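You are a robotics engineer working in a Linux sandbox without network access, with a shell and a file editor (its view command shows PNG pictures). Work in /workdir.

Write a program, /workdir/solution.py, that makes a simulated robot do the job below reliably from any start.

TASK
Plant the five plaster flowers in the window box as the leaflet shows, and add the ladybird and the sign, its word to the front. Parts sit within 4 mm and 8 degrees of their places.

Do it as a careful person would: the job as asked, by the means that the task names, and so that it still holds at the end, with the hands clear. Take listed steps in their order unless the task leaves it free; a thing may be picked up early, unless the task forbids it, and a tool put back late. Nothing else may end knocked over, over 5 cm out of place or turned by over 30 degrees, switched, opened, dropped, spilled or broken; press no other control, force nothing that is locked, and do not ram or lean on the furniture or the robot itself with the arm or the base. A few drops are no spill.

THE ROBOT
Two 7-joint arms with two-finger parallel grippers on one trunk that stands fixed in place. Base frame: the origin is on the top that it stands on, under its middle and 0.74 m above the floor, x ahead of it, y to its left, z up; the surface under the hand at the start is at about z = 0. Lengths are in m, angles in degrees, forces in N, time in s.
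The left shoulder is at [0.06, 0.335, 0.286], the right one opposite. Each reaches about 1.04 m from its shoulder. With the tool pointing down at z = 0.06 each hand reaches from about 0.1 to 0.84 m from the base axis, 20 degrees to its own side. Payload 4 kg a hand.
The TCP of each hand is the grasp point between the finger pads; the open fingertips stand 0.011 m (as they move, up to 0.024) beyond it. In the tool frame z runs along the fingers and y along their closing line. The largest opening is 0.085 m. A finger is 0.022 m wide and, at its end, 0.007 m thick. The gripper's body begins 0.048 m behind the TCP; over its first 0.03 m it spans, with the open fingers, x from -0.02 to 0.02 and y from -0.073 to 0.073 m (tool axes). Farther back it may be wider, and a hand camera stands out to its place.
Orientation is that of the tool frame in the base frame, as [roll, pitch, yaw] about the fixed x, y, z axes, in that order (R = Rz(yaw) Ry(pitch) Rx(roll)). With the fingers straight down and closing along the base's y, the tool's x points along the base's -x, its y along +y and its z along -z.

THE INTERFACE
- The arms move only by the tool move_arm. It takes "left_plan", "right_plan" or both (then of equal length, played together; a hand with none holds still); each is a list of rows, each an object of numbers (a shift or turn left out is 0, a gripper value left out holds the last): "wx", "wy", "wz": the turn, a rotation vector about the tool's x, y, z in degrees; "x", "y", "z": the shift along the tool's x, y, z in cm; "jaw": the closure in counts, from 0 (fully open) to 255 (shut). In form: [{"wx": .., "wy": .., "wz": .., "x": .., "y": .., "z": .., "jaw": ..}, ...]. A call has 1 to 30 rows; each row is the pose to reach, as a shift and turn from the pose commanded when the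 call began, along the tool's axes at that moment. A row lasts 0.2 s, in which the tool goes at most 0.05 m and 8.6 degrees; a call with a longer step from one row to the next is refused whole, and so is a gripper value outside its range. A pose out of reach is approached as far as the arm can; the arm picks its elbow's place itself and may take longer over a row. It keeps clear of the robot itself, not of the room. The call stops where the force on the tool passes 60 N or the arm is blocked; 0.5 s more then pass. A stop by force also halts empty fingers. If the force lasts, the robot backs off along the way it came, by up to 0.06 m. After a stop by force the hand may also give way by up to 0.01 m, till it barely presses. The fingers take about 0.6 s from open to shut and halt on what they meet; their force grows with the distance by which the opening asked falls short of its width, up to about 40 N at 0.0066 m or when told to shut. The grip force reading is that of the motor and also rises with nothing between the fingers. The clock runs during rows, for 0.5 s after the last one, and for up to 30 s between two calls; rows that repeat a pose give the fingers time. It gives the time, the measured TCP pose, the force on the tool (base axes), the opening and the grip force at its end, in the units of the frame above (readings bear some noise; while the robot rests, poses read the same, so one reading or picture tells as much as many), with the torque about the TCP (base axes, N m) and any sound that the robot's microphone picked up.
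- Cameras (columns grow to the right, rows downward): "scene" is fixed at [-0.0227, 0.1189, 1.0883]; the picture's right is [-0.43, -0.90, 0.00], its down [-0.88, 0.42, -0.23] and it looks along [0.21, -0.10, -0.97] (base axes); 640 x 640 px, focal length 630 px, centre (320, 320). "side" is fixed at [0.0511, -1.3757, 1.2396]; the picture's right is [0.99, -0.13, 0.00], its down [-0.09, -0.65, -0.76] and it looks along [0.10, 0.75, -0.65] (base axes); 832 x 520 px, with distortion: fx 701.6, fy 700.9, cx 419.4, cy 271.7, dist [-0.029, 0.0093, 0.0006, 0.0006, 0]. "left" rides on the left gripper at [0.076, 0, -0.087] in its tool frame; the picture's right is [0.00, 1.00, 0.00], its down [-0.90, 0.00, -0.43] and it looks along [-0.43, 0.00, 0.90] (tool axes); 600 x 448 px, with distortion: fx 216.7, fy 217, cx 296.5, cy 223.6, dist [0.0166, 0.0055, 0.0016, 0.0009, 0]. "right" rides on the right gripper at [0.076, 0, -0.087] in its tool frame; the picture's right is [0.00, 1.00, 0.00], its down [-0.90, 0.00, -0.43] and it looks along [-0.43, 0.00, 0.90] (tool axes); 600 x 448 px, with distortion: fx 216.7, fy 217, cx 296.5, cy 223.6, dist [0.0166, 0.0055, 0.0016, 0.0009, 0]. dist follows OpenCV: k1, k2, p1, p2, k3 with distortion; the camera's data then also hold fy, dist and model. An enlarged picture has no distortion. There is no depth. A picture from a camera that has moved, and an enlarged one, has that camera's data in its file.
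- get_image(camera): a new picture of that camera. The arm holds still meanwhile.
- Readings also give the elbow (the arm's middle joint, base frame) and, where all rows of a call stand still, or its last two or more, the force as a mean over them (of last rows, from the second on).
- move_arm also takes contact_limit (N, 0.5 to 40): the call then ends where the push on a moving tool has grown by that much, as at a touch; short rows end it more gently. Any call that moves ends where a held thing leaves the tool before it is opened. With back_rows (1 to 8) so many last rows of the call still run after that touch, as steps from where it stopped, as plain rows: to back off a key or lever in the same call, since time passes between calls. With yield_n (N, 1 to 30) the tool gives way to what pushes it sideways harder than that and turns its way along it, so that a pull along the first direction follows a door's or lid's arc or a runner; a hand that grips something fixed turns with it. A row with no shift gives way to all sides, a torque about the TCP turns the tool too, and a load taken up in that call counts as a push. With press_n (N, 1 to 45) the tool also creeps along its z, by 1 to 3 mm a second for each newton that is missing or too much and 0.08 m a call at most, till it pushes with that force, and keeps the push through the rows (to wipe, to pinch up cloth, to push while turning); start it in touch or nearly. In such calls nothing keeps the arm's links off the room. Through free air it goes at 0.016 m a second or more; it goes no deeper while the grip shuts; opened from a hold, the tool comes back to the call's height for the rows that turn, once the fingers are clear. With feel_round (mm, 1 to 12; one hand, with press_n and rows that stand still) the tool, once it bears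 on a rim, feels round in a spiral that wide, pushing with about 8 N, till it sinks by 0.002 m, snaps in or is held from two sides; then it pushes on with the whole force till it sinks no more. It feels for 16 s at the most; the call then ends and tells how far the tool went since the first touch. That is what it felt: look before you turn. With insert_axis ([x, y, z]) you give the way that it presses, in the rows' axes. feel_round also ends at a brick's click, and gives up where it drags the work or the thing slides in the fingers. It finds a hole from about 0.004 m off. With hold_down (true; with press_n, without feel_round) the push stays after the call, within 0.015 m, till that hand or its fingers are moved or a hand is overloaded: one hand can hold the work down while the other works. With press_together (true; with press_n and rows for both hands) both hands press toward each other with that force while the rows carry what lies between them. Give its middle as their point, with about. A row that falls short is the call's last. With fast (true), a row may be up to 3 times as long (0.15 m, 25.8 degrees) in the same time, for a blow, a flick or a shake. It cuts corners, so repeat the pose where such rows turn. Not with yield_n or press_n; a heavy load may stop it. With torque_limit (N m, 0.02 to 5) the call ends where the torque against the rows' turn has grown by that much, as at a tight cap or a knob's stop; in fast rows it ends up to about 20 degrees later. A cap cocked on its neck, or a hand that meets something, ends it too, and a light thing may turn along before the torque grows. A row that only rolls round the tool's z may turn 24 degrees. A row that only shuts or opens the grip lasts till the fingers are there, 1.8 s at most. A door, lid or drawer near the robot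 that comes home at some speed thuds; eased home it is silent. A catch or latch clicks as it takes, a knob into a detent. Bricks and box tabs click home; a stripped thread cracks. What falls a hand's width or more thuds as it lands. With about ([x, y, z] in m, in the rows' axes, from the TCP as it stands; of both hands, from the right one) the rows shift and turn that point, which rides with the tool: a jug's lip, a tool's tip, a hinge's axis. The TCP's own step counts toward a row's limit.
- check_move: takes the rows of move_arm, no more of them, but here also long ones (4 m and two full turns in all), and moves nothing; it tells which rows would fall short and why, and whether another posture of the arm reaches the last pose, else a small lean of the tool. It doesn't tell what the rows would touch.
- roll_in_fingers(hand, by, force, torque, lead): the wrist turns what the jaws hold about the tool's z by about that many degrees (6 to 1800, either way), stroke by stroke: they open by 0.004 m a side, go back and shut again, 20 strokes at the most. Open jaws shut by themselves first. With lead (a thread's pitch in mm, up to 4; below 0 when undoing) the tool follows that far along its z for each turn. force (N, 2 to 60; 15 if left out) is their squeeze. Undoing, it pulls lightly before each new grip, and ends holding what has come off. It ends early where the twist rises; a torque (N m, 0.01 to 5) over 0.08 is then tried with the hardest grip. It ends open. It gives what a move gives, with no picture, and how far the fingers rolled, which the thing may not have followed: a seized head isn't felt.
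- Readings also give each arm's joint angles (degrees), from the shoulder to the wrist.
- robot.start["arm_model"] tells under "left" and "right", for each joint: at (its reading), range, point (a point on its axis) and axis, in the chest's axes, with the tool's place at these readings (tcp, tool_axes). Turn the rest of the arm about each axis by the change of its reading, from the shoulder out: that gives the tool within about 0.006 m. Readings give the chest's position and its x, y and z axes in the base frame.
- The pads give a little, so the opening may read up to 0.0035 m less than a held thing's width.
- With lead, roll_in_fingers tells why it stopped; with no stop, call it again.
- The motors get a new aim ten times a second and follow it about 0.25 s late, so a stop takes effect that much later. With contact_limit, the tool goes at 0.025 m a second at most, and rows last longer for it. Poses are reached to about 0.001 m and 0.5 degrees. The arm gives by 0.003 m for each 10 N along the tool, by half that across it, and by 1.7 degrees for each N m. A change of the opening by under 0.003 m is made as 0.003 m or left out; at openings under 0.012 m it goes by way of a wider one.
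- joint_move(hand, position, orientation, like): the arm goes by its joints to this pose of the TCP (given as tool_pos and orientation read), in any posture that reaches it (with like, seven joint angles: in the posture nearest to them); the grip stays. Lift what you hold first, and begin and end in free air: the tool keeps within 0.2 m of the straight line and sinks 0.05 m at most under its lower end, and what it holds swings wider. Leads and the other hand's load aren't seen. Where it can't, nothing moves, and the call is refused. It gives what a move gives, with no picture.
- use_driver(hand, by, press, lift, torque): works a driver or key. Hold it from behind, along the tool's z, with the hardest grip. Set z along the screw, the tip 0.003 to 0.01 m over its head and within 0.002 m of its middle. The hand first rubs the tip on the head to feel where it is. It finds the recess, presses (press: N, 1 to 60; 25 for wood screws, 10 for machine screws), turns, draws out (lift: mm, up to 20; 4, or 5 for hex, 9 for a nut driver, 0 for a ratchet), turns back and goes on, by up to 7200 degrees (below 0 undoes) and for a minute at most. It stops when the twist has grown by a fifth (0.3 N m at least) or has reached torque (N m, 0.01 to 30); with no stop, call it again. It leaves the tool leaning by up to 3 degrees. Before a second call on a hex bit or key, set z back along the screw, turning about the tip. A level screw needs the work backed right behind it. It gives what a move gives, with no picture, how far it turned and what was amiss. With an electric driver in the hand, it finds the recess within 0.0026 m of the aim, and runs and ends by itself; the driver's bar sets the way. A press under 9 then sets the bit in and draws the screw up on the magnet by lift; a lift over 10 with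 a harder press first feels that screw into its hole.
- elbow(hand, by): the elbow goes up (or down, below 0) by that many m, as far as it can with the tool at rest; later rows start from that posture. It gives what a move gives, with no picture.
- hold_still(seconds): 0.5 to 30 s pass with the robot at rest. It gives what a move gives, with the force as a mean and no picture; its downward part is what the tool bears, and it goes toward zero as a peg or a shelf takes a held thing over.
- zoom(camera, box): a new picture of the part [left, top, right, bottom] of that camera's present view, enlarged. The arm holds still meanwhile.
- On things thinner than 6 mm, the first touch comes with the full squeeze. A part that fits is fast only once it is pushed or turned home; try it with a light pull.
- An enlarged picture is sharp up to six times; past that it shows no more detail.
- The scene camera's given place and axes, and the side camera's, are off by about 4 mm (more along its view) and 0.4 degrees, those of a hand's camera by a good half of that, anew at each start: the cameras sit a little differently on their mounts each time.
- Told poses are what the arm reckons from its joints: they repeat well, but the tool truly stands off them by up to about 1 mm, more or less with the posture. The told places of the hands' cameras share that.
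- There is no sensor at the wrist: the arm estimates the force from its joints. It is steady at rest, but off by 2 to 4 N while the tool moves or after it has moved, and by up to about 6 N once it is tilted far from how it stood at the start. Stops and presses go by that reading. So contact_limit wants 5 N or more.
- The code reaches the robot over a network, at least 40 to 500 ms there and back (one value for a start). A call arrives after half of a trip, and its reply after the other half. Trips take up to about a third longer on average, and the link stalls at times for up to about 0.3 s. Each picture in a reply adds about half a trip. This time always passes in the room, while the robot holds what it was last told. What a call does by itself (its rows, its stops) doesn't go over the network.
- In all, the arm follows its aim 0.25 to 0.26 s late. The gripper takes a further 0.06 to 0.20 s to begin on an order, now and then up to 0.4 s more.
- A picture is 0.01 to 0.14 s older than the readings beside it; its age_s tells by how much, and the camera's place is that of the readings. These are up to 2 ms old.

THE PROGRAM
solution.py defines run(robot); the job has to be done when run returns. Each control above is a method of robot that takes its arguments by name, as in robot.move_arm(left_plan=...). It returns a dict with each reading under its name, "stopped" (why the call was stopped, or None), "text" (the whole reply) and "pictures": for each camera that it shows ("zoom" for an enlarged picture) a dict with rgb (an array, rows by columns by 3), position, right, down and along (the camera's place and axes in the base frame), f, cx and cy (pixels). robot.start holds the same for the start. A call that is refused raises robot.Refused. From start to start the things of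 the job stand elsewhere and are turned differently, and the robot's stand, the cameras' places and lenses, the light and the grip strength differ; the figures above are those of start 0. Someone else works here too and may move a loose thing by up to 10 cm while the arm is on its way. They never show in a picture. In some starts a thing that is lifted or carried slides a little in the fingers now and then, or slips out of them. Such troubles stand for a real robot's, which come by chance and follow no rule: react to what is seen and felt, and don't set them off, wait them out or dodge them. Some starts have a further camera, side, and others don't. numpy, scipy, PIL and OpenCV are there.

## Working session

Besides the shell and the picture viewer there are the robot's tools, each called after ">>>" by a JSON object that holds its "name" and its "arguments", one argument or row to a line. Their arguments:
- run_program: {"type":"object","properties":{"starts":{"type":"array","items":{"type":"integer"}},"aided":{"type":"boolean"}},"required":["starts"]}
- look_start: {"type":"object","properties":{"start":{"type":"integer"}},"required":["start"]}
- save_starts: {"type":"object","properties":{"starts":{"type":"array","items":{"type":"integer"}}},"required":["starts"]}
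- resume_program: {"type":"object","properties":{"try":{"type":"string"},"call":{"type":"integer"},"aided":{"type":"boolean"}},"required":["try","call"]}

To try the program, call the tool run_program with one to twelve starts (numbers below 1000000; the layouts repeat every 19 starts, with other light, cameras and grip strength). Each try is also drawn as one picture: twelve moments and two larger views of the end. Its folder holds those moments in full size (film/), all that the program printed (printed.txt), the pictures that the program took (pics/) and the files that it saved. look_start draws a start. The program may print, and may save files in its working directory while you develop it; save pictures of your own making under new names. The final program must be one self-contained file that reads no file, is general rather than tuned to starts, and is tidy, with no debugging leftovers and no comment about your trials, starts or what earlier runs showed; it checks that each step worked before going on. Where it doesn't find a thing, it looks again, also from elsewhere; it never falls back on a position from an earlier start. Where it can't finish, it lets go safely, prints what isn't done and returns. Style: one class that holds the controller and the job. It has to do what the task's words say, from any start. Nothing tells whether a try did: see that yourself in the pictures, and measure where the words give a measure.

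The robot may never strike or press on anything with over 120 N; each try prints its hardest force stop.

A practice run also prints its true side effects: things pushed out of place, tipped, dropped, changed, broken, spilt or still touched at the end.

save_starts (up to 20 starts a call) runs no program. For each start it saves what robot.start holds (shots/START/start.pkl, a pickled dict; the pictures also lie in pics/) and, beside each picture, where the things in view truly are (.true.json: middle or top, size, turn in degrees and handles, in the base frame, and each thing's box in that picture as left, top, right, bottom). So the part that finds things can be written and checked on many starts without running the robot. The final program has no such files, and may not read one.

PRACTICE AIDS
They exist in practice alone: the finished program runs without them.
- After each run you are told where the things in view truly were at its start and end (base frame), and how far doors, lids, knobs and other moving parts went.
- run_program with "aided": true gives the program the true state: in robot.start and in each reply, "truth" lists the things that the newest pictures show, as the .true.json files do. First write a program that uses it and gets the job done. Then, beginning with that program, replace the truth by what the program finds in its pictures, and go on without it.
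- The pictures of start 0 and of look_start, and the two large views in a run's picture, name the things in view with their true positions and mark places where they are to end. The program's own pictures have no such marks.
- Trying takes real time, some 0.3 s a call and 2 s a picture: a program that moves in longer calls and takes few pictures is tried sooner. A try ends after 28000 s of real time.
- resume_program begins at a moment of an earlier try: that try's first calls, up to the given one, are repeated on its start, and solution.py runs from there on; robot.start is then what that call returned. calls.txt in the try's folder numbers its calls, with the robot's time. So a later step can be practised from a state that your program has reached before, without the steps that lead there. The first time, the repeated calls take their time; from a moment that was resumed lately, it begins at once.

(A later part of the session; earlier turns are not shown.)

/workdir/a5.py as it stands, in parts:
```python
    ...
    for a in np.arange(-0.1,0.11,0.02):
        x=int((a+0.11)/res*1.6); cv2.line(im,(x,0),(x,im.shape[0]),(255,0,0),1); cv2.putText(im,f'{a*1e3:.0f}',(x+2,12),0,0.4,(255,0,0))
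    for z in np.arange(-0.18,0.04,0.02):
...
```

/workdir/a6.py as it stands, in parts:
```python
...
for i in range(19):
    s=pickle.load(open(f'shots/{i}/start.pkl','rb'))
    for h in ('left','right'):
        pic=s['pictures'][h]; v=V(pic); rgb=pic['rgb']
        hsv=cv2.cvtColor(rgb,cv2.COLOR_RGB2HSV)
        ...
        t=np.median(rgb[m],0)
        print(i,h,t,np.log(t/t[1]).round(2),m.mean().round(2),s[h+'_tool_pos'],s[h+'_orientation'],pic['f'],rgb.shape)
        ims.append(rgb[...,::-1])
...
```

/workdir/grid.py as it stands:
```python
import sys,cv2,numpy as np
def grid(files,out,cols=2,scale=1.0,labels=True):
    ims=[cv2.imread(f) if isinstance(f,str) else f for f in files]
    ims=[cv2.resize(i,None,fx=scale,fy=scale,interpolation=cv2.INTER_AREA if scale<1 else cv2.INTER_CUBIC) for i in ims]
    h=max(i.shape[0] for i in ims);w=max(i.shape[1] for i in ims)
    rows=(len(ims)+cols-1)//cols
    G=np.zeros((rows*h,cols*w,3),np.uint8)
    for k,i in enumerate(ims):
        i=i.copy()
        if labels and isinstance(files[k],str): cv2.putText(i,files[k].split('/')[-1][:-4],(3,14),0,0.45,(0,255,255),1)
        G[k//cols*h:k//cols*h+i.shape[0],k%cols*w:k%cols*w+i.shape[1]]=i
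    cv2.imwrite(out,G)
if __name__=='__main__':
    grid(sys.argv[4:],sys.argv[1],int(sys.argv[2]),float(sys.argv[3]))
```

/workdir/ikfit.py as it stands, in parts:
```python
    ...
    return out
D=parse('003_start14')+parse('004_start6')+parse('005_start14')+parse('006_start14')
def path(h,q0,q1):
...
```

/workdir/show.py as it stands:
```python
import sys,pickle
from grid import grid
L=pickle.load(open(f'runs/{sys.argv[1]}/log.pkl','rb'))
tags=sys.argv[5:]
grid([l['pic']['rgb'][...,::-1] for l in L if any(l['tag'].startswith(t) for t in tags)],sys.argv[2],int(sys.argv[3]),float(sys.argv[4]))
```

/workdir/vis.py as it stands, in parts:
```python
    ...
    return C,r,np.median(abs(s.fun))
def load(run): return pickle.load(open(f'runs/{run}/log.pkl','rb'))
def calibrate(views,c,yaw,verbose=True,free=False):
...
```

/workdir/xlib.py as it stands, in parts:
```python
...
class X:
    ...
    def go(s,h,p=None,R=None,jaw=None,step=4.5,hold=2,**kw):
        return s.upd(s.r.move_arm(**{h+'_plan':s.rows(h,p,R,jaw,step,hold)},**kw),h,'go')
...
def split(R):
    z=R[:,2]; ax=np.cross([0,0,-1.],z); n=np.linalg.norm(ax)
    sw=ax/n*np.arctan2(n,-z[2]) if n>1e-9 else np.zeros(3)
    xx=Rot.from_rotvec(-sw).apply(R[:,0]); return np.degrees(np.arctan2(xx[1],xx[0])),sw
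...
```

View /workdir/v/a.png

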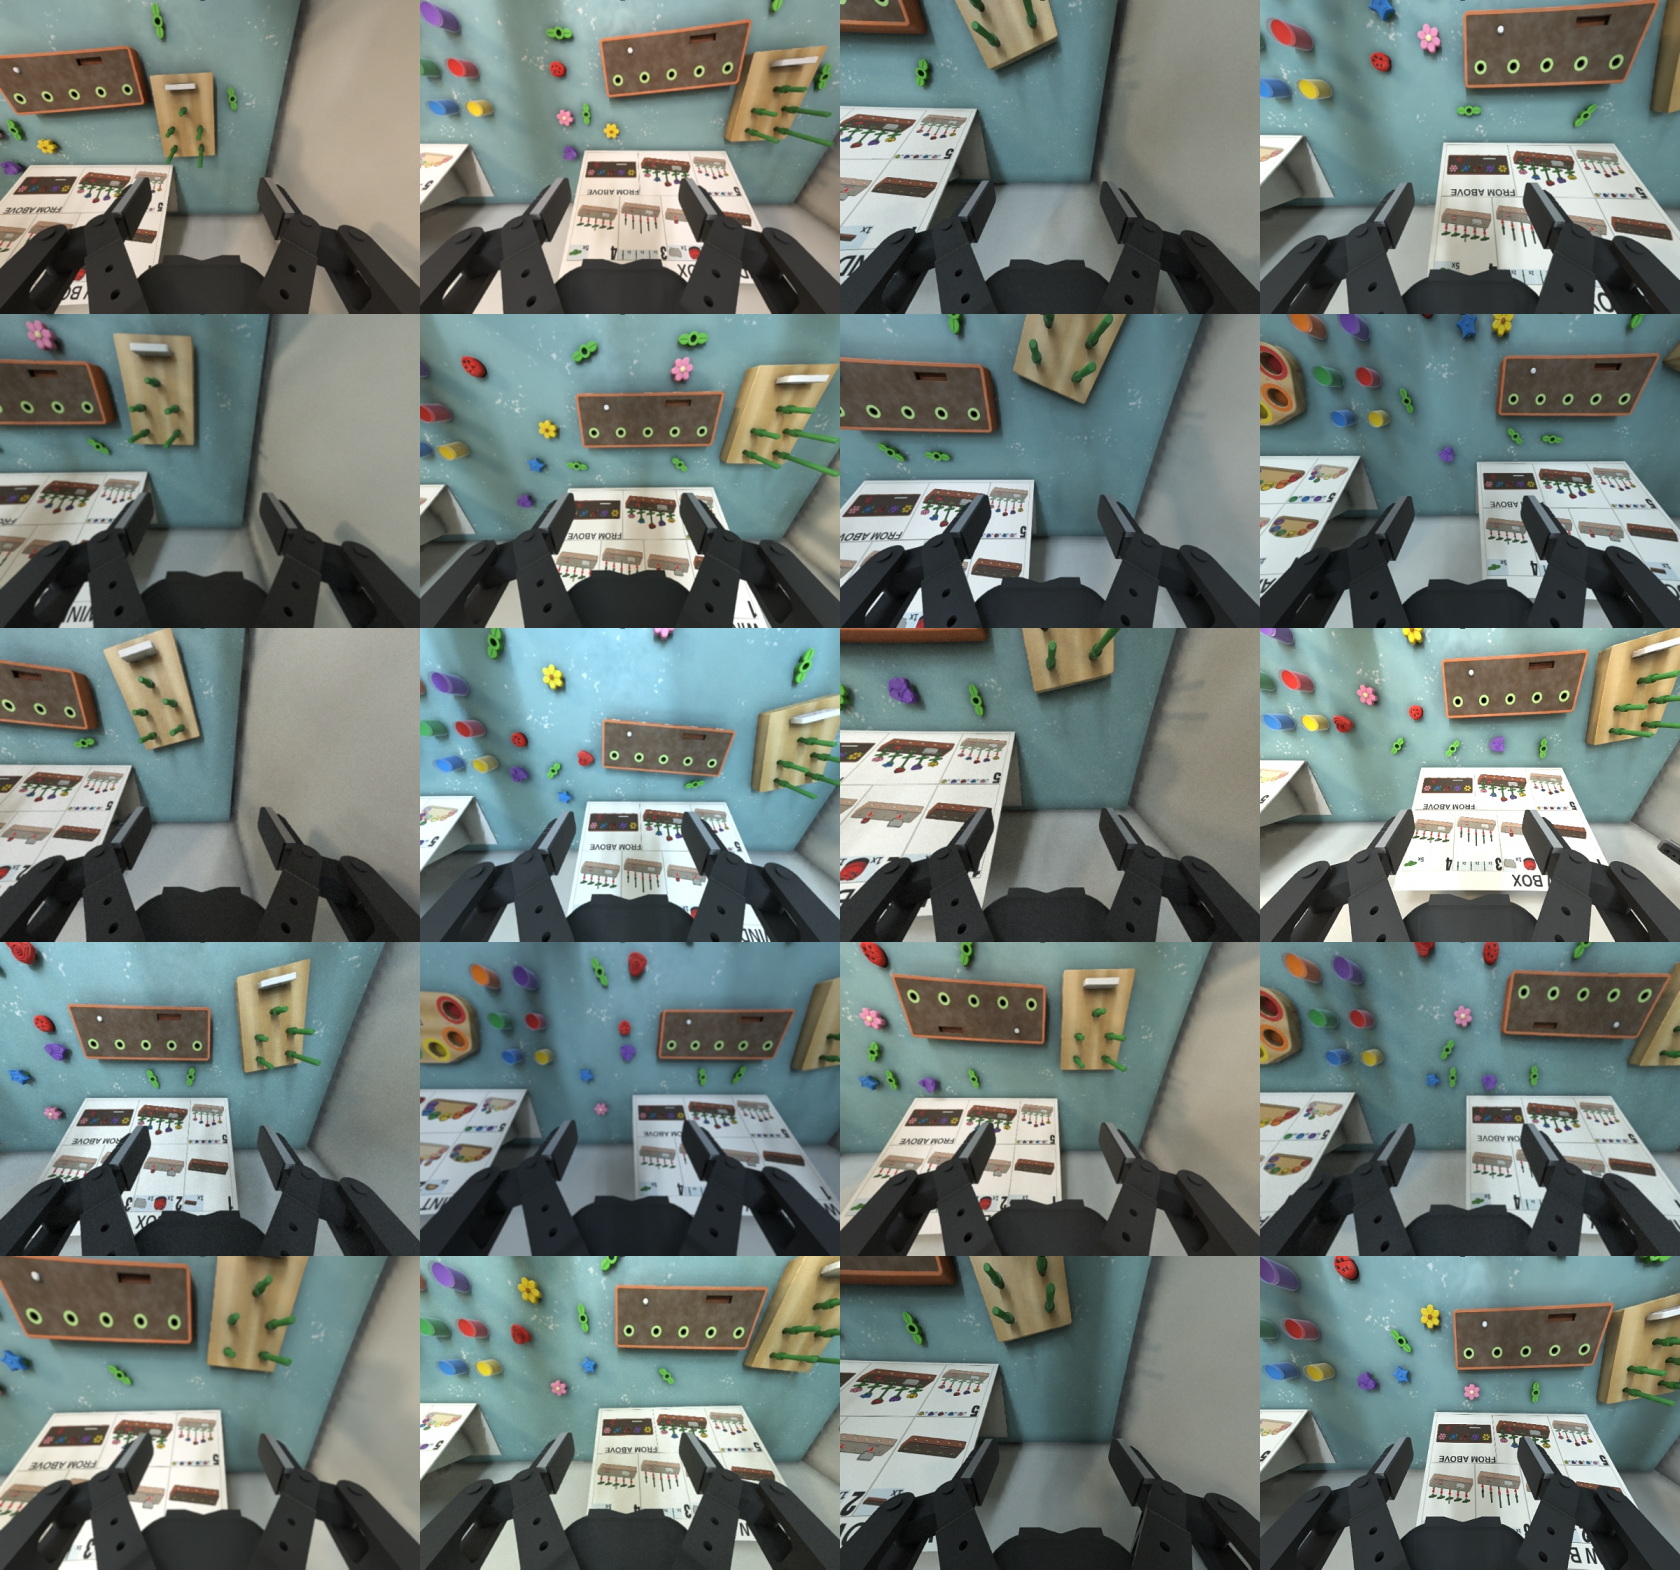

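```bash
cd /workdir; cat > a7.py <<'E'
from vis import *
from grid import grid
def wb(rgb):
    hsv=cv2.cvtColor(rgb,cv2.COLOR_RGB2HSV)
    m=(hsv[...,0]>75)&(hsv[...,0]<105)&(hsv[...,1]>30)&(hsv[...,2]>60)
    t=np.median(rgb[m],0); return t[1]/t*np.exp([-0.27,0,0.01])
def plot(pics):
    N=700; acc=np.zeros((N,N,3)); cnt=np.zeros((N,N))
    for rgb,g in pics:
        f=cv2.GaussianBlur(rgb.astype(np.float32),(0,0),0.8)*g
        c=(f+4)/(f+4).sum(-1,keepdims=True)
        gr=np.abs(cv2.Laplacian(c.astype(np.float32),-1)).sum(-1)+np.abs(cv2.Sobel(c.astype(np.float32),-1,1,0)).sum(-1)/4+np.abs(cv2.Sobel(c.astype(np.float32),-1,0,1)).sum(-1)/4
        ok=(gr<0.04)&(f.max(-1)>25)
        x=(c[...,0]*N/0.9).astype(int)[ok].clip(0,N-1); y=(c[...,2]*N/0.9).astype(int)[ok].clip(0,N-1)
        np.add.at(acc,(y,x),f[ok]); np.add.at(cnt,(y,x),1)
    im=acc/np.maximum(cnt,1)[...,None]; im=im/np.maximum(im.max(-1,keepdims=True),1)*255*np.clip(np.log1p(cnt)/6+0.15*(cnt>0),0,1)[...,None]
    im=im.astype(np.uint8).copy()
    for t in np.arange(0.1,0.9,0.1):
        k=int(t*N/0.9); cv2.line(im,(k,0),(k,N),(70,70,70)); cv2.line(im,(0,k),(N,k),(70,70,70)); cv2.putText(im,f'{t:.1f}',(k,12),0,0.4,(255,255,255)); cv2.putText(im,f'{t:.1f}',(0,k),0,0.4,(255,255,255))
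    return im[...,::-1]
A=[]
for i in range(19):
    s=pickle.load(open(f'shots/{i}/start.pkl','rb'))
    for h in ('left','right'): A.append((s['pictures'][h]['rgb'],wb(s['pictures'][h]['rgb'])))
B=[]
for r,i in (('004_start6',6),('005_start14',14),('006_start14',14)):
    s=pickle.load(open(f'shots/{i}/start.pkl','rb'))
    for l in load(r):
        if l['hand'] in('left','right') and not l['tag'].endswith(('side','under','leaflet')): B.append((l['pic']['rgb'],wb(s['pictures'][l['hand']]['rgb'])))
grid([plot(A),plot(B)],'v/a.png',2,1.2)
E
python3 a7.py; python3 show.py 005_start14 v/b.png 5 0.55 socket slot peg leaf lady rack sign
```

```text
(no output)
```

View /workdir/v/a.png

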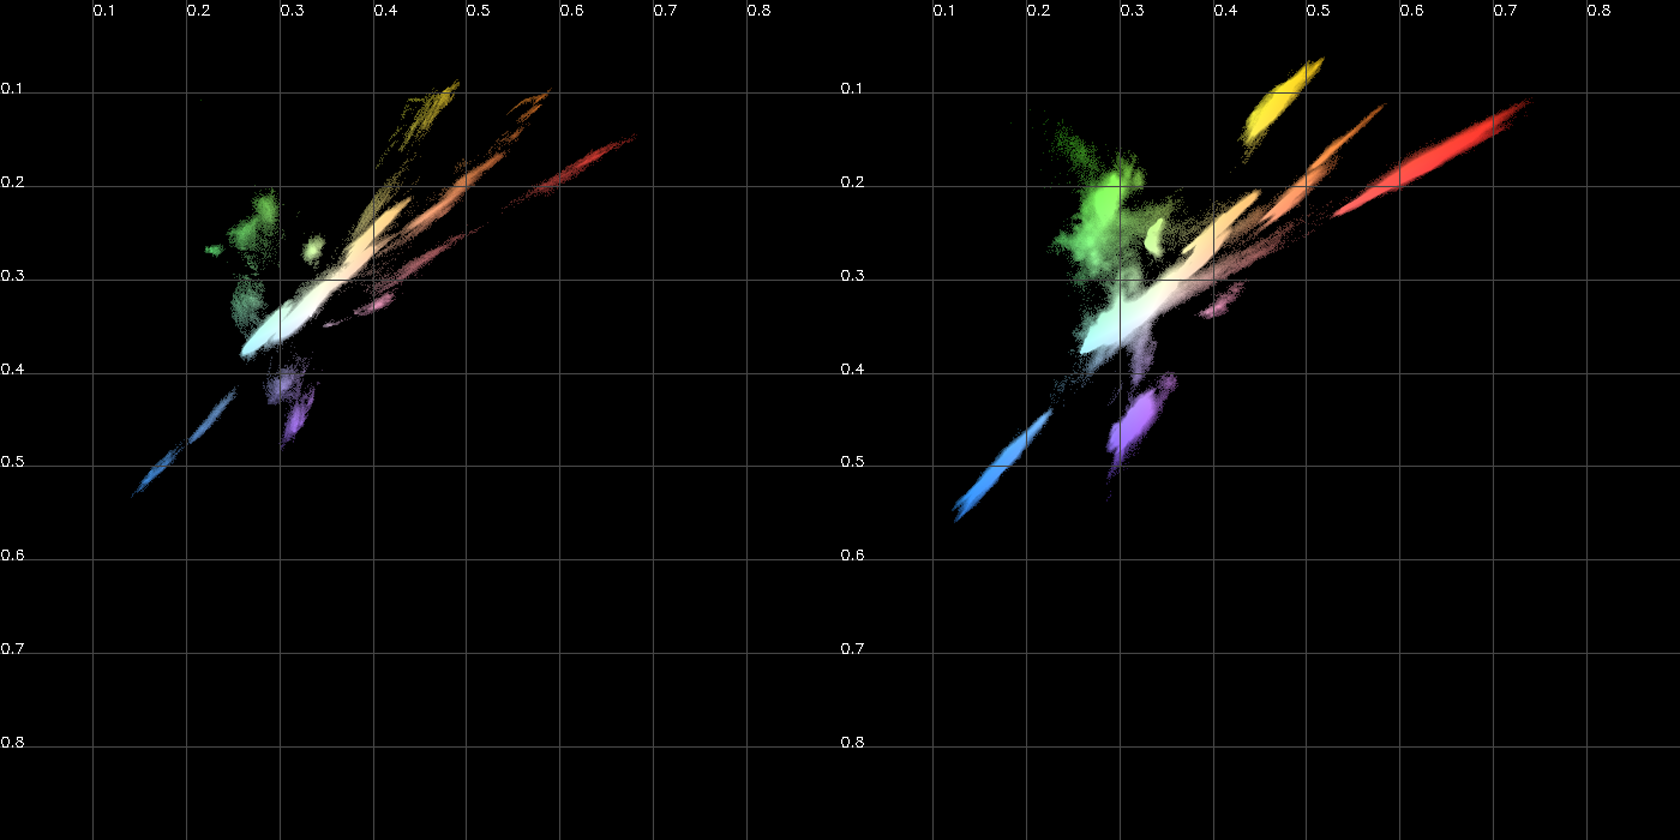

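View /workdir/v/b.png

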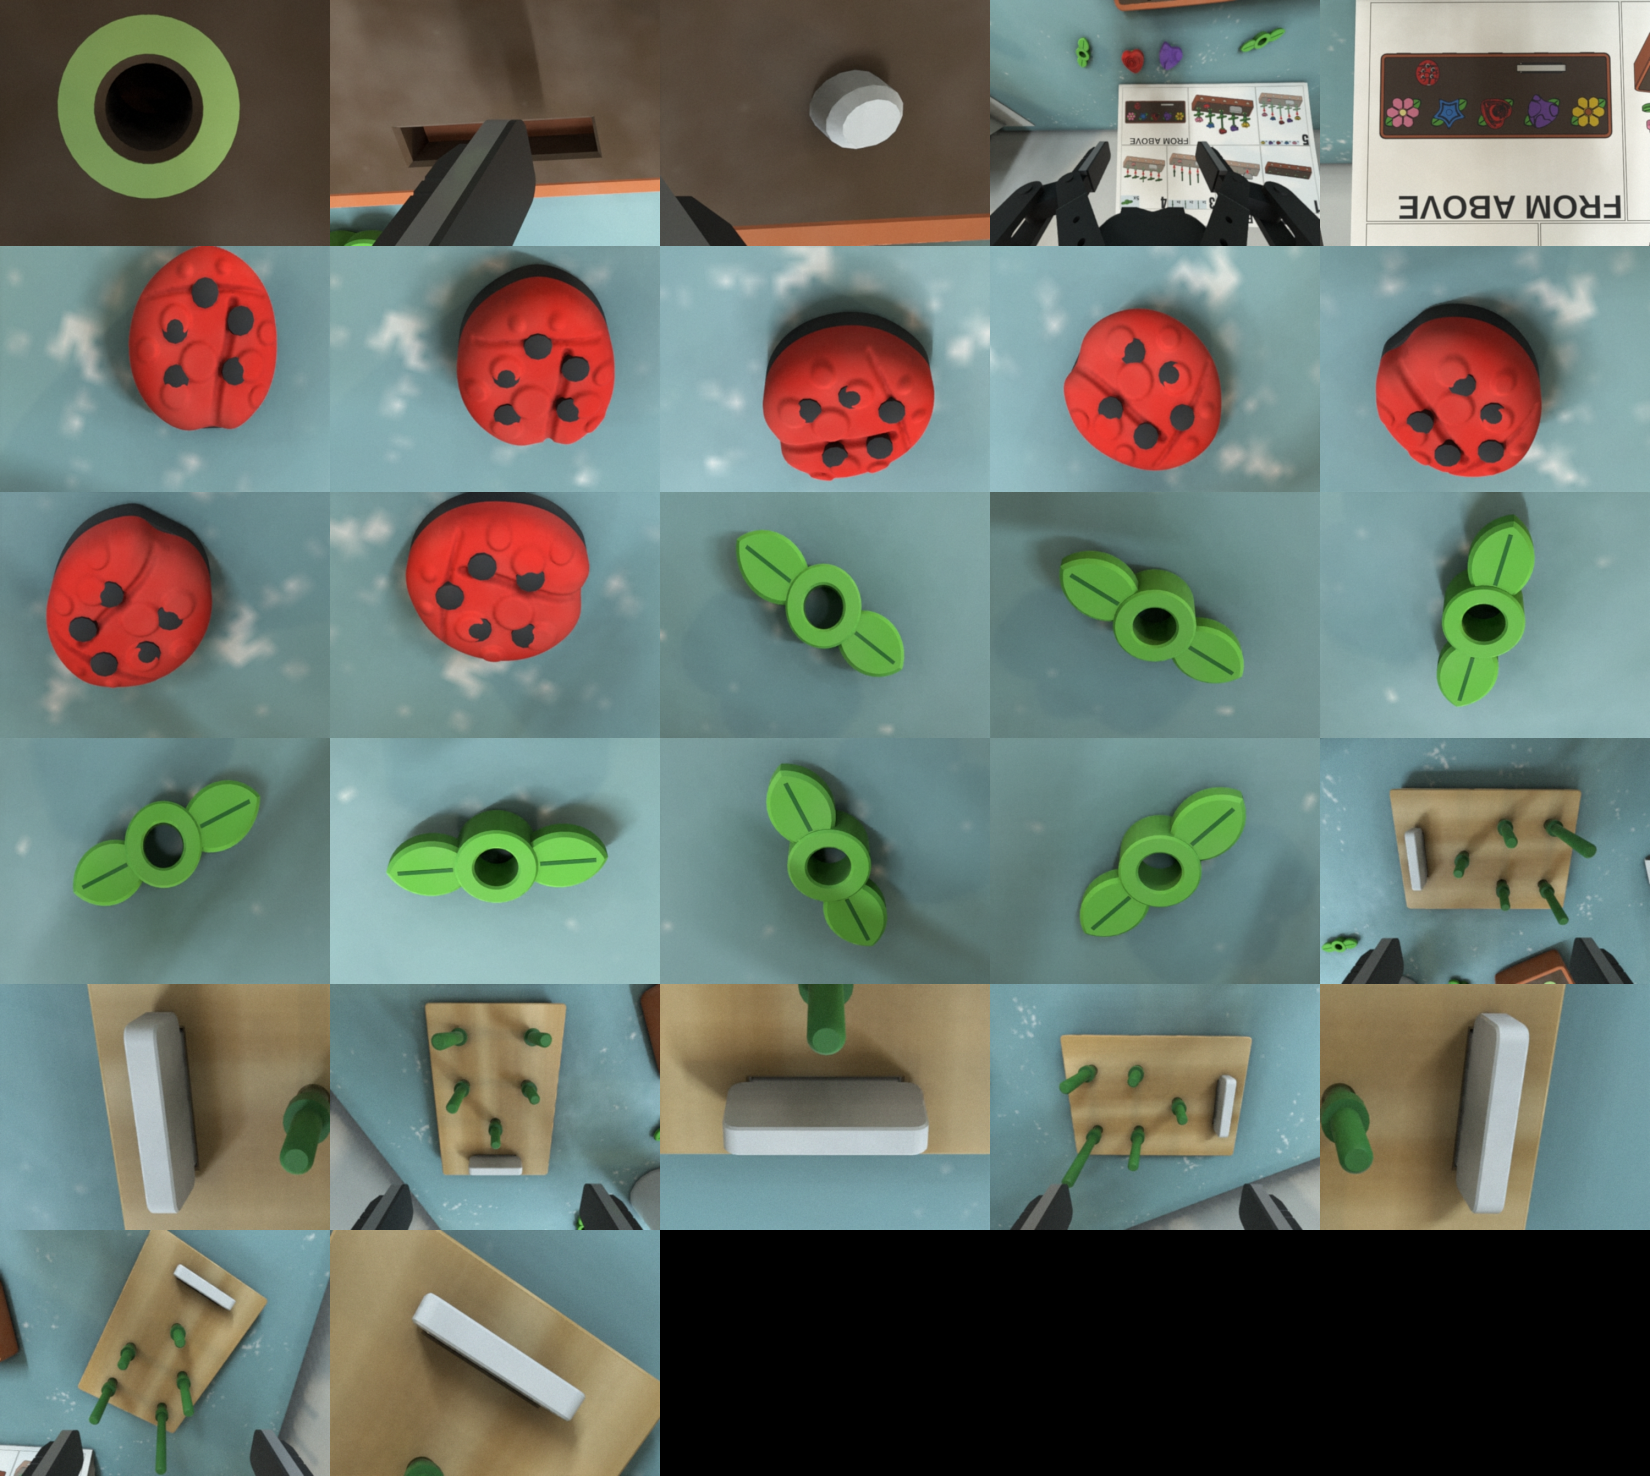

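```bash
cd /workdir; mkdir -p src; python3 - <<'E'
import pickle
for i in range(19):
    s=pickle.load(open(f'shots/{i}/start.pkl','rb'))
    print(i,[(k,p['rgb'].shape[:2],round(p['f']),p.get('model'),None if p.get('dist') is None else p['dist'].round(3).tolist()) for k,p in s['pictures'].items() if k in('scene','side')], s['chest position'])
E
python3 -c "import cv2,scipy,numpy,sys;print(cv2.__version__,scipy.__version__,numpy.__version__,sys.version)"; nproc; free -m
```

```text
0 [('scene', (640, 640), 630, None, None), ('side', (520, 832), 702, 'radial', [-0.029, 0.009, 0.001, 0.001, 0.0])] [0.0001, -0.0001, 0.286]
1 [('scene', (640, 640), 678, None, None), ('side', (520, 832), 606, 'radial', [-0.029, 0.009, 0.001, 0.001, 0.0])] [0.0, 0.0001, 0.2856]
2 [('scene', (640, 640), 740, None, None), ('side', (520, 832), 573, 'radial', [-0.029, 0.009, 0.001, 0.001, 0.0])] [-0.0002, 0.0001, 0.2858]
3 [('scene', (640, 640), 677, None, None), ('side', (520, 832), 538, 'radial', [-0.029, 0.009, 0.001, 0.001, 0.0])] [0.0, -0.0001, 0.2858]
4 [('scene', (640, 640), 683, None, None), ('side', (520, 832), 702, 'radial', [-0.029, 0.009, 0.001, 0.001, 0.0])] [0.0, -0.0, 0.2858]
5 [('scene', (640, 640), 675, None, None), ('side', (520, 832), 702, 'radial', [-0.029, 0.009, 0.001, 0.001, 0.0])] [0.0, -0.0001, 0.2858]
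6 [('scene', (640, 640), 662, None, None), ('side', (520, 832), 583, 'radial', [-0.029, 0.009, 0.001, 0.001, 0.0])] [-0.0, 0.0002, 0.2857]
7 [('scene', (640, 640), 613, None, None), ('side', (520, 832), 564, 'radial', [-0.029, 0.009, 0.001, 0.001, 0.0])] [0.0001, 0.0, 0.2858]
8 [('scene', (640, 640), 717, None, None), ('side', (520, 832), 588, 'radial', [-0.029, 0.009, 0.001, 0.001, 0.0])] [0.0, 0.0001, 0.2858]
9 [('scene', (640, 640), 787, None, None), ('side', (520, 832), 702, 'radial', [-0.029, 0.009, 0.001, 0.001, 0.0])] [-0.0001, -0.0, 0.2858]
10 [('scene', (640, 640), 576, None, None), ('side', (520, 832), 553, 'radial', [-0.029, 0.009, 0.001, 0.001, 0.0])] [0.0001, 0.0001, 0.2859]
11 [('scene', (640, 640), 548, None, None), ('side', (520, 832), 638, 'radial', [-0.029, 0.009, 0.001, 0.001, 0.0])] [0.0001, -0.0001, 0.2858]
12 [('scene', (640, 640), 277, None, None), ('side', (520, 832), 506, 'radial', [-0.029, 0.009, 0.001, 0.001, 0.0])] [-0.0001, -0.0001, 0.2859]
13 [('scene', (640, 640), 662, None, None), ('side', (520, 832), 702, 'radial', [-0.029, 0.009, 0.001, 0.001, 0.0])] [0.0001, 0.0002, 0.2859]
14 [('scene', (640, 640), 879, None, None), ('side', (520, 832), 534, 'radial', [-0.029, 0.009, 0.001, 0.001, 0.0])] [0.0002, -0.0002, 0.2859]
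15 [('scene', (640, 640), 652, None, None), ('side', (520, 832), 616, 'radial', [-0.029, 0.009, 0.001, 0.001, 0.0])] [0.0, 0.0, 0.2858]
16 [('scene', (640, 640), 656, None, None), ('side', (520, 832), 481, 'radial', [-0.029, 0.009, 0.001, 0.001, 0.0])] [-0.0001, 0.0, 0.2858]
17 [('scene', (640, 640), 667, None, None), ('side', (520, 832), 575, 'radial', [-0.029, 0.009, 0.001, 0.001, 0.0])] [-0.0001, 0.0001, 0.2857]
18 [('scene', (640, 640), 687, None, None), ('side', (520, 832), 530, 'radial', [-0.029, 0.009, 0.001, 0.001, 0.0])] [-0.0001, 0.0002, 0.2858]
4.12.0 1.16.1 2.3.5 3.13.15 (main, Aug  5 2026, 12:25:43) [GCC 15.3.0]
2
               total        used        free      shared  buff/cache   available
Mem:            3984         302        3618          13         282        3682
Swap:              0           0           0
```

```bash
cd /workdir; cat > src/a_base.py <<'E'
"""Plant the plaster window box: ladybird and sign, then stems, leaf pairs and flower heads.

The hand cameras are calibrated on the box's rings. Every part is found by its colour, located by
fitting a solid model to its outline, measured again in the fingers together with its seat, and
checked after it has been let go. Lengths are in metres, except in the models (millimetres).
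"""
from types import SimpleNamespace

import cv2
import numpy as np
from scipy.interpolate import CubicSpline
from scipy.ndimage import gaussian_filter1d
from scipy.optimize import least_squares
from scipy.spatial import cKDTree
from scipy.spatial.transform import Rotation

MM = 1e-3
DEG = np.pi / 180
inv, norm = np.linalg.inv, np.linalg.norm


# ---------------------------------------------------------------- frames

def frame(x=0.0, y=0.0, z=0.0, yaw=0.0, pitch=0.0, roll=0.0):
    pose = np.eye(4)
    pose[:3, :3] = Rotation.from_euler('xyz', [roll, pitch, yaw], degrees=True).as_matrix()
    pose[:3, 3] = x, y, z
    return pose


def nudge(change):
    """The frame for a shift and a rotation vector, six numbers in all."""
    pose = np.eye(4)
    pose[:3, :3] = cv2.Rodrigues(np.array(change[3:6], float))[0]
    pose[:3, 3] = change[:3]
    return pose


def gap(start, end):
    """The shift and rotation vector from one frame to another, in the axes of the first."""
    step = inv(start) @ end
    return np.r_[step[:3, 3], Rotation.from_matrix(step[:3, :3]).as_rotvec()]


def carry(pose, points):
    return np.asarray(points) @ pose[:3, :3].T + pose[:3, 3]


def heading(pose):
    return np.arctan2(pose[1, 0], pose[0, 0]) / DEG


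def wrap(angle, period=360):
    return (angle + period / 2) % period - period / 2


E
cat > src/c_vision.py <<'E'
# ---------------------------------------------------------------- pictures

# Each material is a stretch in the plane (share of red, share of blue), from light to shade.
COLOURS = {
    'table': (.305, .345, .270, .375), 'white': (.322, .342, .345, .315),
    'soil': (.362, .300, .390, .272), 'wood': (.395, .255, .440, .210),
    'clay': (.450, .240, .540, .165), 'red': (.550, .220, .730, .110),
    'yellow': (.430, .160, .520, .070), 'ring': (.335, .272, .340, .240),
    'green': (.268, .268, .280, .190), 'pink': (.385, .338, .430, .312),
    'purple': (.335, .410, .300, .480), 'blue': (.210, .460, .130, .550)}
TABLE_TINT = np.exp([-0.27, 0.0, 0.01])


def colour_tables():
    """For each material, how surely each of 256 x 256 chromaticities belongs to it."""
    grid = (np.indices((256, 256)).reshape(2, -1).T + 0.5) / 256
    far = {}
    for name, ends in COLOURS.items():
        start, way = np.array(ends[:2]), np.subtract(ends[2:], ends[:2])
        far[name] = norm(grid - start - np.clip((grid - start) @ way / (way @ way), 0, 1)[:, None] * way, axis=1)
    return {name: np.float32(0.5 + 0.5 * np.tanh((np.min([far[o] for o in far if o != name], 0) - far[name]) / 0.016))
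            for name in far}


MEMBERSHIP = colour_tables()


def white_balance(rgb):
    """Channel gains that give the table top its usual tint."""
    hue, saturation, value = cv2.split(cv2.cvtColor(rgb, cv2.COLOR_RGB2HSV))
    table = (hue > 75) & (hue < 105) & (saturation > 30) & (value > 60)
    if table.mean() < 0.03:
        return np.ones(3)
    tint = np.median(rgb[table], axis=0)
    return TABLE_TINT * tint[1] / tint


def make_view(picture, gains, mount):
    """A picture as a pinhole view. mount is the camera's true frame in its told frame."""
    rgb = np.ascontiguousarray(picture['rgb'], np.uint8)
    focal, centre = picture['f'], np.array([picture['cx'], picture['cy']]) - 0.5
    if picture.get('dist') is not None:
        lens = np.array([[focal, 0, centre[0]], [0, picture.get('fy', focal), centre[1]], [0, 0, 1]])
        pinhole = np.array([[focal, 0, centre[0]], [0, focal, centre[1]], [0, 0, 1]])
        rgb = cv2.undistort(rgb, lens, np.array(picture['dist'], float), None, pinhole)
    told = np.eye(4)
    left, _, right = np.linalg.svd(np.array([picture['right'], picture['down'], picture['along']]).T)
    told[:3, :3], told[:3, 3] = left @ right, picture['position']
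    light = cv2.GaussianBlur(np.float32(rgb * gains), (0, 0), 0.7) + 4
    share = np.uint16(255.99 * light / light.sum(2, keepdims=True))
    return SimpleNamespace(rgb=rgb, code=share[..., 0] * 256 + share[..., 2], focal=focal, centre=centre,
                           size=np.array(rgb.shape[1::-1]), told=told, pose=told @ mount)


def likeness(view, colour):
    """How surely each pixel shows that material, from 0 to 1."""
    sure = MEMBERSHIP[colour][view.code]
    if colour in ('white', 'table'):
        sure = sure * np.clip((view.rgb[..., 1] - np.float32(40)) / 20, 0, 1)
    return sure


def pixels(view, local):
    """Where points given in the camera's own frame fall in the picture."""
    return local[..., :2] / np.maximum(local[..., 2:], 1e-3) * view.focal + view.centre


def project(view, points):
    return pixels(view, carry(inv(view.pose), points))


def sight(view, spots):
    """The directions, in the camera's frame, in which these pixels look."""
    flat = (np.asarray(spots, float) - view.centre) / view.focal
    return np.concatenate([flat, np.ones(flat.shape[:-1] + (1,))], -1)


def on_level(view, spots, height):
    ways = sight(view, spots) @ view.pose[:3, :3].T
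    return view.pose[:3, 3] + ways * (height - view.pose[2, 3]) / ways[..., 2:]


def sample(image, spots, outside=0.0):
    spots = np.float32(spots)
    return cv2.remap(image, spots[..., 0], spots[..., 1], cv2.INTER_LINEAR, borderValue=outside)


def draw(view, shape, local, colour, corner, size, scale):
    """The visible area of one material of a solid, in a window of the picture."""
    canvas = np.zeros((int(size[1] * scale), int(size[0] * scale)), np.uint8)
    from_above = inv(local)[2, 3] > shape.middle[2]
    for material, rings in shape.pieces if from_above else shape.pieces[::-1]:
        spots = np.int32(np.round(np.clip((pixels(view, carry(local, rings)) - corner) * scale, -2e4, 2e4) * 16))
        after, value = np.roll(spots, 1, axis=1), int(material == colour)
        for ring in spots:
            cv2.fillPoly(canvas, [ring], value, shift=4)
        for side in np.stack([spots[:-1], after[:-1], after[1:], spots[1:]], 2).reshape(-1, 4, 2):
            cv2.fillConvexPoly(canvas, side, value, shift=4)
    return canvas


def window(view, shape, local, margin):
    """The corner and size of the part of the picture that holds a solid."""
    spots = pixels(view, carry(local, shape.skin))
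    low = np.clip(np.floor(spots.min(0) - margin), 0, view.size - 2).astype(int)
    return low, np.clip(np.ceil(spots.max(0) + margin), low + 2, view.size).astype(int) - low


def border(view, shape, local, colour):
    """Points on the predicted border of a material: pixels, outward normals, places on the solid."""
    corner, size = window(view, shape, local, 4)
    scale = float(np.clip(500 / size.max(), 1, 5))
    canvas = draw(view, shape, local, colour, corner, size, scale)
    spots, normals = [np.zeros((0, 2))], [np.zeros((0, 2))]
    for line in cv2.findContours(canvas, cv2.RETR_LIST, cv2.CHAIN_APPROX_NONE)[0]:
        if len(line) > 20:
            line = line[:, 0].astype(float)
            way = gaussian_filter1d(line, 3, axis=0, order=1, mode='wrap')[::4]
            spots.append(gaussian_filter1d(line, 1.5, axis=0, mode='wrap')[::4] / scale + corner)
            normals.append(way[:, ::-1] * [-1, 1] / (norm(way, axis=1, keepdims=True) + 1e-9))
    spots, normals = np.vstack(spots), np.vstack(normals)
    inside = ((spots > 4) & (spots < view.size - 5)).all(1)
    spots, normals, skin = spots[inside], normals[inside], carry(local, shape.skin)
    depth = skin[cKDTree(pixels(view, skin)).query(spots)[1], 2]
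    return spots, normals, carry(inv(local), sight(view, spots) * depth[:, None])


def find_edges(view, colour, spots, normals, reach):
    """How far along each normal the material really ends (pixels), and whether it ends there at all."""
    steps = np.arange(-2 * int(reach) - 10, 2 * int(reach) + 11) / 2
    lines = spots[:, None] + normals[:, None] * steps[:, None]
    sure = sample(likeness(view, colour), lines)
    slope = norm(gaussian_filter1d(sample(np.float32(view.rgb), lines), 1.5, axis=1, order=1), axis=2)[:, 5:-5]
    drop, steps = np.clip(sure[:, :-10] - sure[:, 10:], 0, 1), steps[5:-5]
    best = (slope * drop * np.exp(-(steps / (reach + 2)) ** 2)).argmax(1)
    weight = (slope * drop) ** 2 * (abs(steps - steps[best, None]) <= 2) + 1e-12
    rows = np.arange(len(spots))
    return weight @ steps / weight.sum(1), (drop[rows, best] > 0.3) & (slope[rows, best] > 1)


def refine(sights, places, spread, reach):
    """Fit numbers to the edges in pictures.

    sights lists (view, solid, material); places(numbers) gives each solid's frame in its camera;
    spread tells how far each number may lie from zero, reach how far off the edges may be at first.
    Returns the numbers and, for each sight, the share of its border that was confirmed.
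    """
    spread = np.array(spread, float)
    scaled, noise = np.zeros(len(spread)), 0.25 * MM
    for reach in np.geomspace(reach, 0.7 * MM, 5):
        marks = []
        for (view, shape, colour), local in zip(sights, places(scaled * spread)):
            spots, normals, anchors = border(view, shape, local, colour)
            grain = carry(local, anchors)[:, 2] / view.focal
            shift, found = np.zeros(0), np.zeros(0, bool)
            if len(spots):
                shift, found = find_edges(view, colour, spots, normals, max(reach / np.median(grain), 1))
            marks.append((view, anchors[found], normals[found], (spots + normals * shift[:, None])[found],
                          grain[found], len(spots)))

        def misses(values):
            return [((pixels(view, carry(local, anchors)) - edges) * normals).sum(1) * grain
                    for (view, anchors, normals, edges, grain, _), local in zip(marks, places(values * spread))]

        for _ in range(3):
            miss = np.concatenate(misses(scaled))
            slopes = np.array([np.concatenate(misses(scaled + step)) - miss for step in np.eye(len(spread)) * 1e-3]) / 1e-3
            weight = 1 / (1 + (miss / max(reach / 3, noise)) ** 2) ** 2 / noise ** 2
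            weight *= min(1, 30 * len(sights) / max(len(miss), 1))
            scaled -= np.linalg.solve((slopes * weight) @ slopes.T + np.eye(len(spread)), (slopes * weight) @ miss + scaled)
    confirmed = [np.sum(abs(miss) < np.maximum(0.6 * MM, mark[4])) / max(mark[5], 1)
                 for miss, mark in zip(misses(scaled), marks)]
    return scaled * spread, confirmed


E
cat > off.py <<'E'
import pickle,numpy as np,cv2,os
exec(open('src/a_base.py').read()); exec(open('src/b_shapes.py').read()); exec(open('src/c_vision.py').read())
np.set_printoptions(precision=3,suppress=True,linewidth=170)
from grid import grid
def load(run): return pickle.load(open(f'runs/{run}/log.pkl','rb'))
def start(i): return pickle.load(open(f'shots/{i}/start.pkl','rb'))
def gains(i,h): return white_balance(start(i)['pictures'][h]['rgb'])
def toolpose(st,h): return frame(*st[h+'_tool_pos'],*st[h+'_orientation'][::-1])
def overlay(view,items,scale=1):
    im=view.rgb[...,::-1].copy()
    im=cv2.resize(im,None,fx=scale,fy=scale,interpolation=cv2.INTER_CUBIC)
    for shape,T,col in items:
        sp,n,_=border(view,shape,inv(view.pose)@T,col)
        for p in (sp+.5)*scale-.5: cv2.circle(im,tuple(np.int32(p*16)),12,(255,0,255) if col not in('pink','purple','red') else (0,255,255),-1,cv2.LINE_AA,4)
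    return im
def ortho(view,T,size,res):
    X,Y=np.meshgrid(np.arange(-size[0]/2,size[0]/2,res)+res/2,-(np.arange(-size[1]/2,size[1]/2,res)+res/2))
    return sample(view.rgb,project(view,carry(T,np.stack([X,Y,0*X],-1))))[...,::-1].copy()
def ticks(im,size,res,step):
    for a in np.arange(-int(size[0]/2/step),int(size[0]/2/step)+1)*step:
        x=int(round((a+size[0]/2)/res-.5)); im[:,x:x+1]=im[:,x:x+1]//2+np.uint8([127,127,0]); cv2.putText(im,f'{a*1e3:.0f}',(x+2,12),0,0.35,(255,255,0))
    for a in np.arange(-int(size[1]/2/step),int(size[1]/2/step)+1)*step:
        y=int(round((size[1]/2-a)/res-.5)); im[y:y+1]=im[y:y+1]//2+np.uint8([127,127,0]); cv2.putText(im,f'{a*1e3:.0f}',(2,y-2),0,0.35,(255,255,0))
    return im
E
cat > src/b_shapes.py <<'E'
# ---------------------------------------------------------------- models

def circle(radius, x=0.0, y=0.0):
    turn = np.arange(24) * 15 * DEG
    return np.c_[x + radius * np.cos(turn), y + radius * np.sin(turn)]


def oblong(length, width, x=0.0, y=0.0):
    return np.array([[1, 1], [-1, 1], [-1, -1], [1, -1]]) * [length / 2, width / 2] + [x, y]


def rosette(radii, fold=1):
    """A smooth outline from radii at equal angles, repeated fold times round the origin."""
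    radii = list(radii) * fold
    turn = np.arange(60) * 6 * DEG
    radius = CubicSpline(np.linspace(0, 2 * np.pi, len(radii) + 1), radii + radii[:1], bc_type='periodic')(turn)
    return np.c_[radius * np.cos(turn), radius * np.sin(turn)]


def loft(material, outline, *levels):
    """An outline drawn up through levels, each a height or a (height, scale)."""
    levels = [level if isinstance(level, tuple) else (level, 1) for level in levels]
    return material, MM * np.array([np.c_[outline * scale, np.full(len(outline), z)] for z, scale in levels])


def thicken(rings, axis):
    """Put points between those of a loft, so that none is over 5 mm from the next."""
    rings = np.moveaxis(rings, axis, 0)
    rings = np.concatenate([rings, rings[:1]]) if axis else rings
    rows = [np.linspace(a, b, int(norm(a - b, axis=1).max() / 0.005) + 1, endpoint=False) for a, b in zip(rings, rings[1:])]
    return np.moveaxis(np.concatenate(rows + [rings[-1:]]), 0, axis)


def solid(*pieces):
    """Lofts listed from the bottom up, with points all over their sides."""
    skin = np.vstack([thicken(thicken(rings, 0), 1).reshape(-1, 3) for _, rings in pieces])
    return SimpleNamespace(pieces=pieces, skin=skin, middle=(skin.min(0) + skin.max(0)) / 2)


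E
cat > m1.py <<'E'
from off import *
import time
RINGS=solid(*[loft('ring',circle(11.2,x,22),40) for x in range(-120,121,60)],*[loft('soil',circle(6.6,x,22),40) for x in range(-120,121,60)])
def calib(views,T0,shape=RINGS):
    sights=[(v,shape,'ring') for v in views]
    def pl(x): return [inv(v.told@nudge(x[:6]))@T0@nudge([x[6],x[7],0,0,0,x[8]]) for v in views]
    x,c=refine(sights,pl,[.003]*3+[.005]*3+[.005,.005,.02],0.006)
    return nudge(x[:6]),T0@nudge([x[6],x[7],0,0,0,x[8]]),x,c
out={}
for run,i,h,tag,T0 in (('004_start6',6,'right','cal',frame(.365,.036,0,-91)),('004_start6',6,'right','calz',frame(.365,.036,0,-91)),('005_start14',14,'right','calright',frame(.294,.152,0,-87)),('005_start14',14,'left','calleft',frame(.294,.152,0,-87))):
    L=[l for l in load(run) if l['tag']==tag]
    views=[make_view(l['pic'],gains(i,h),np.eye(4)) for l in L]
    t=time.time(); M,T,x,c=calib(views,T0); print(run,tag,x[:3]*1e3,x[3:6]/DEG,T[:2,3]*1e3,heading(T),np.array(c),time.time()-t)
    out[i,h]=M,T
    if tag=='cal':
        for l in L: print(l['st']['right_tool_pos'],l['st']['right_orientation'])
        for sub in ([0,1,2],[3,4,5],[0,2,4],[0,1,2,3]):
            M,T,x,c=calib([views[k] for k in sub],T0); print('   ',sub,x[:3]*1e3,x[3:6]/DEG,T[:2,3]*1e3,heading(T))
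pickle.dump(out,open('cal.pkl','wb'))
E
python3 m1.py
```

```text
004_start6 cal [-1.986  1.558 -1.962] [-0.082  0.163  0.094] [364.861  36.406] -90.80678788961583 [0.615 0.609 0.609 0.55  0.621 0.643] 0.17815327644348145
[0.3198, 0.0367, 0.1596] [-180.0, -0.2, 0.1]
[0.3647, -0.0094, 0.1602] [-179.9, 0.1, 89.9]
[0.41, 0.0364, 0.16] [179.8, -0.3, -179.9]
[0.4101, 0.0358, 0.1002] [179.9, 0.3, -179.9]
[0.3655, 0.0817, 0.1599] [-179.9, -0.1, -90.2]
[0.3216, 0.0359, 0.22] [180.0, -14.7, 0.2]
    [0, 1, 2] [-1.377  1.629 -1.793] [-0.001  0.066  0.052] [364.86   36.349] -90.79720391493075
    [3, 4, 5] [-1.184  1.744 -1.888] [-0.057 -0.021  0.002] [364.932  36.607] -90.76562381685478
    [0, 2, 4] [-1.185  1.676 -1.675] [-0.006  0.026  0.032] [364.759  36.473] -90.81256796899349
    [0, 1, 2, 3] [-1.988  2.089 -1.876] [0.074 0.161 0.097] [364.901  36.373] -90.81392221439155
004_start6 calz [-1.849  2.235 -1.96 ] [0.142 0.143 0.079] [364.918  36.373] -90.82266128888061 [0.615 0.619 0.591 0.586 0.615 0.61 ] 0.1883254051208496
005_start14 calright [0.117 1.32  3.174] [ 0.086  0.014 -0.06 ] [293.59  153.372] -86.59119683911518 [0.615 0.641 0.62  0.615 0.644] 0.15599822998046875
005_start14 calleft [-0.306 -2.421  1.363] [0.04  0.057 0.067] [292.698 152.17 ] -86.77464379905902 [0.617 0.618 0.623 0.614 0.602] 0.1517956256866455
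```

```bash
cd /workdir; cat > m2.py <<'E'
from off import *
cal=pickle.load(open('cal.pkl','rb'))
M,T=cal[14,'right']
L=load('005_start14'); ims=[]
for l in L:
    if l['tag']=='calright':
        v=make_view(l['pic'],gains(14,'right'),M)
        ims.append(ticks(ortho(v,T@frame(z=.040),(.33,.14),.0002),(.33,.14),.0002,.01))
grid(ims[:3],'v/a.png',1)
ims=[]
for l in L:
    if l['tag'] in('socket','slot','peg'):
        v=make_view(l['pic'],gains(14,'right'),M)
        c={'socket':None,'slot':(-.06,-.033),'peg':(.09,-.028)}[l['tag']]
        if c is None:
            p=carry(inv(T),on_level(v,v.size/2,.04)); c=(round(p[0]/.06)*.06,.022)
        print(l['tag'],c,carry(inv(T),v.pose[:3,3]))
        ims.append(ticks(ortho(v,T@frame(*c,z=.040),(.06,.05),.0001),(.06,.05),.0001,.005))
grid(ims,'v/b.png',3)
E
python3 m2.py
```

```text
socket (0.0, 0.022) [0.004 0.045 0.155]
slot (-0.06, -0.033) [0.004 0.045 0.155]
peg (0.09, -0.028) [0.004 0.045 0.155]
```

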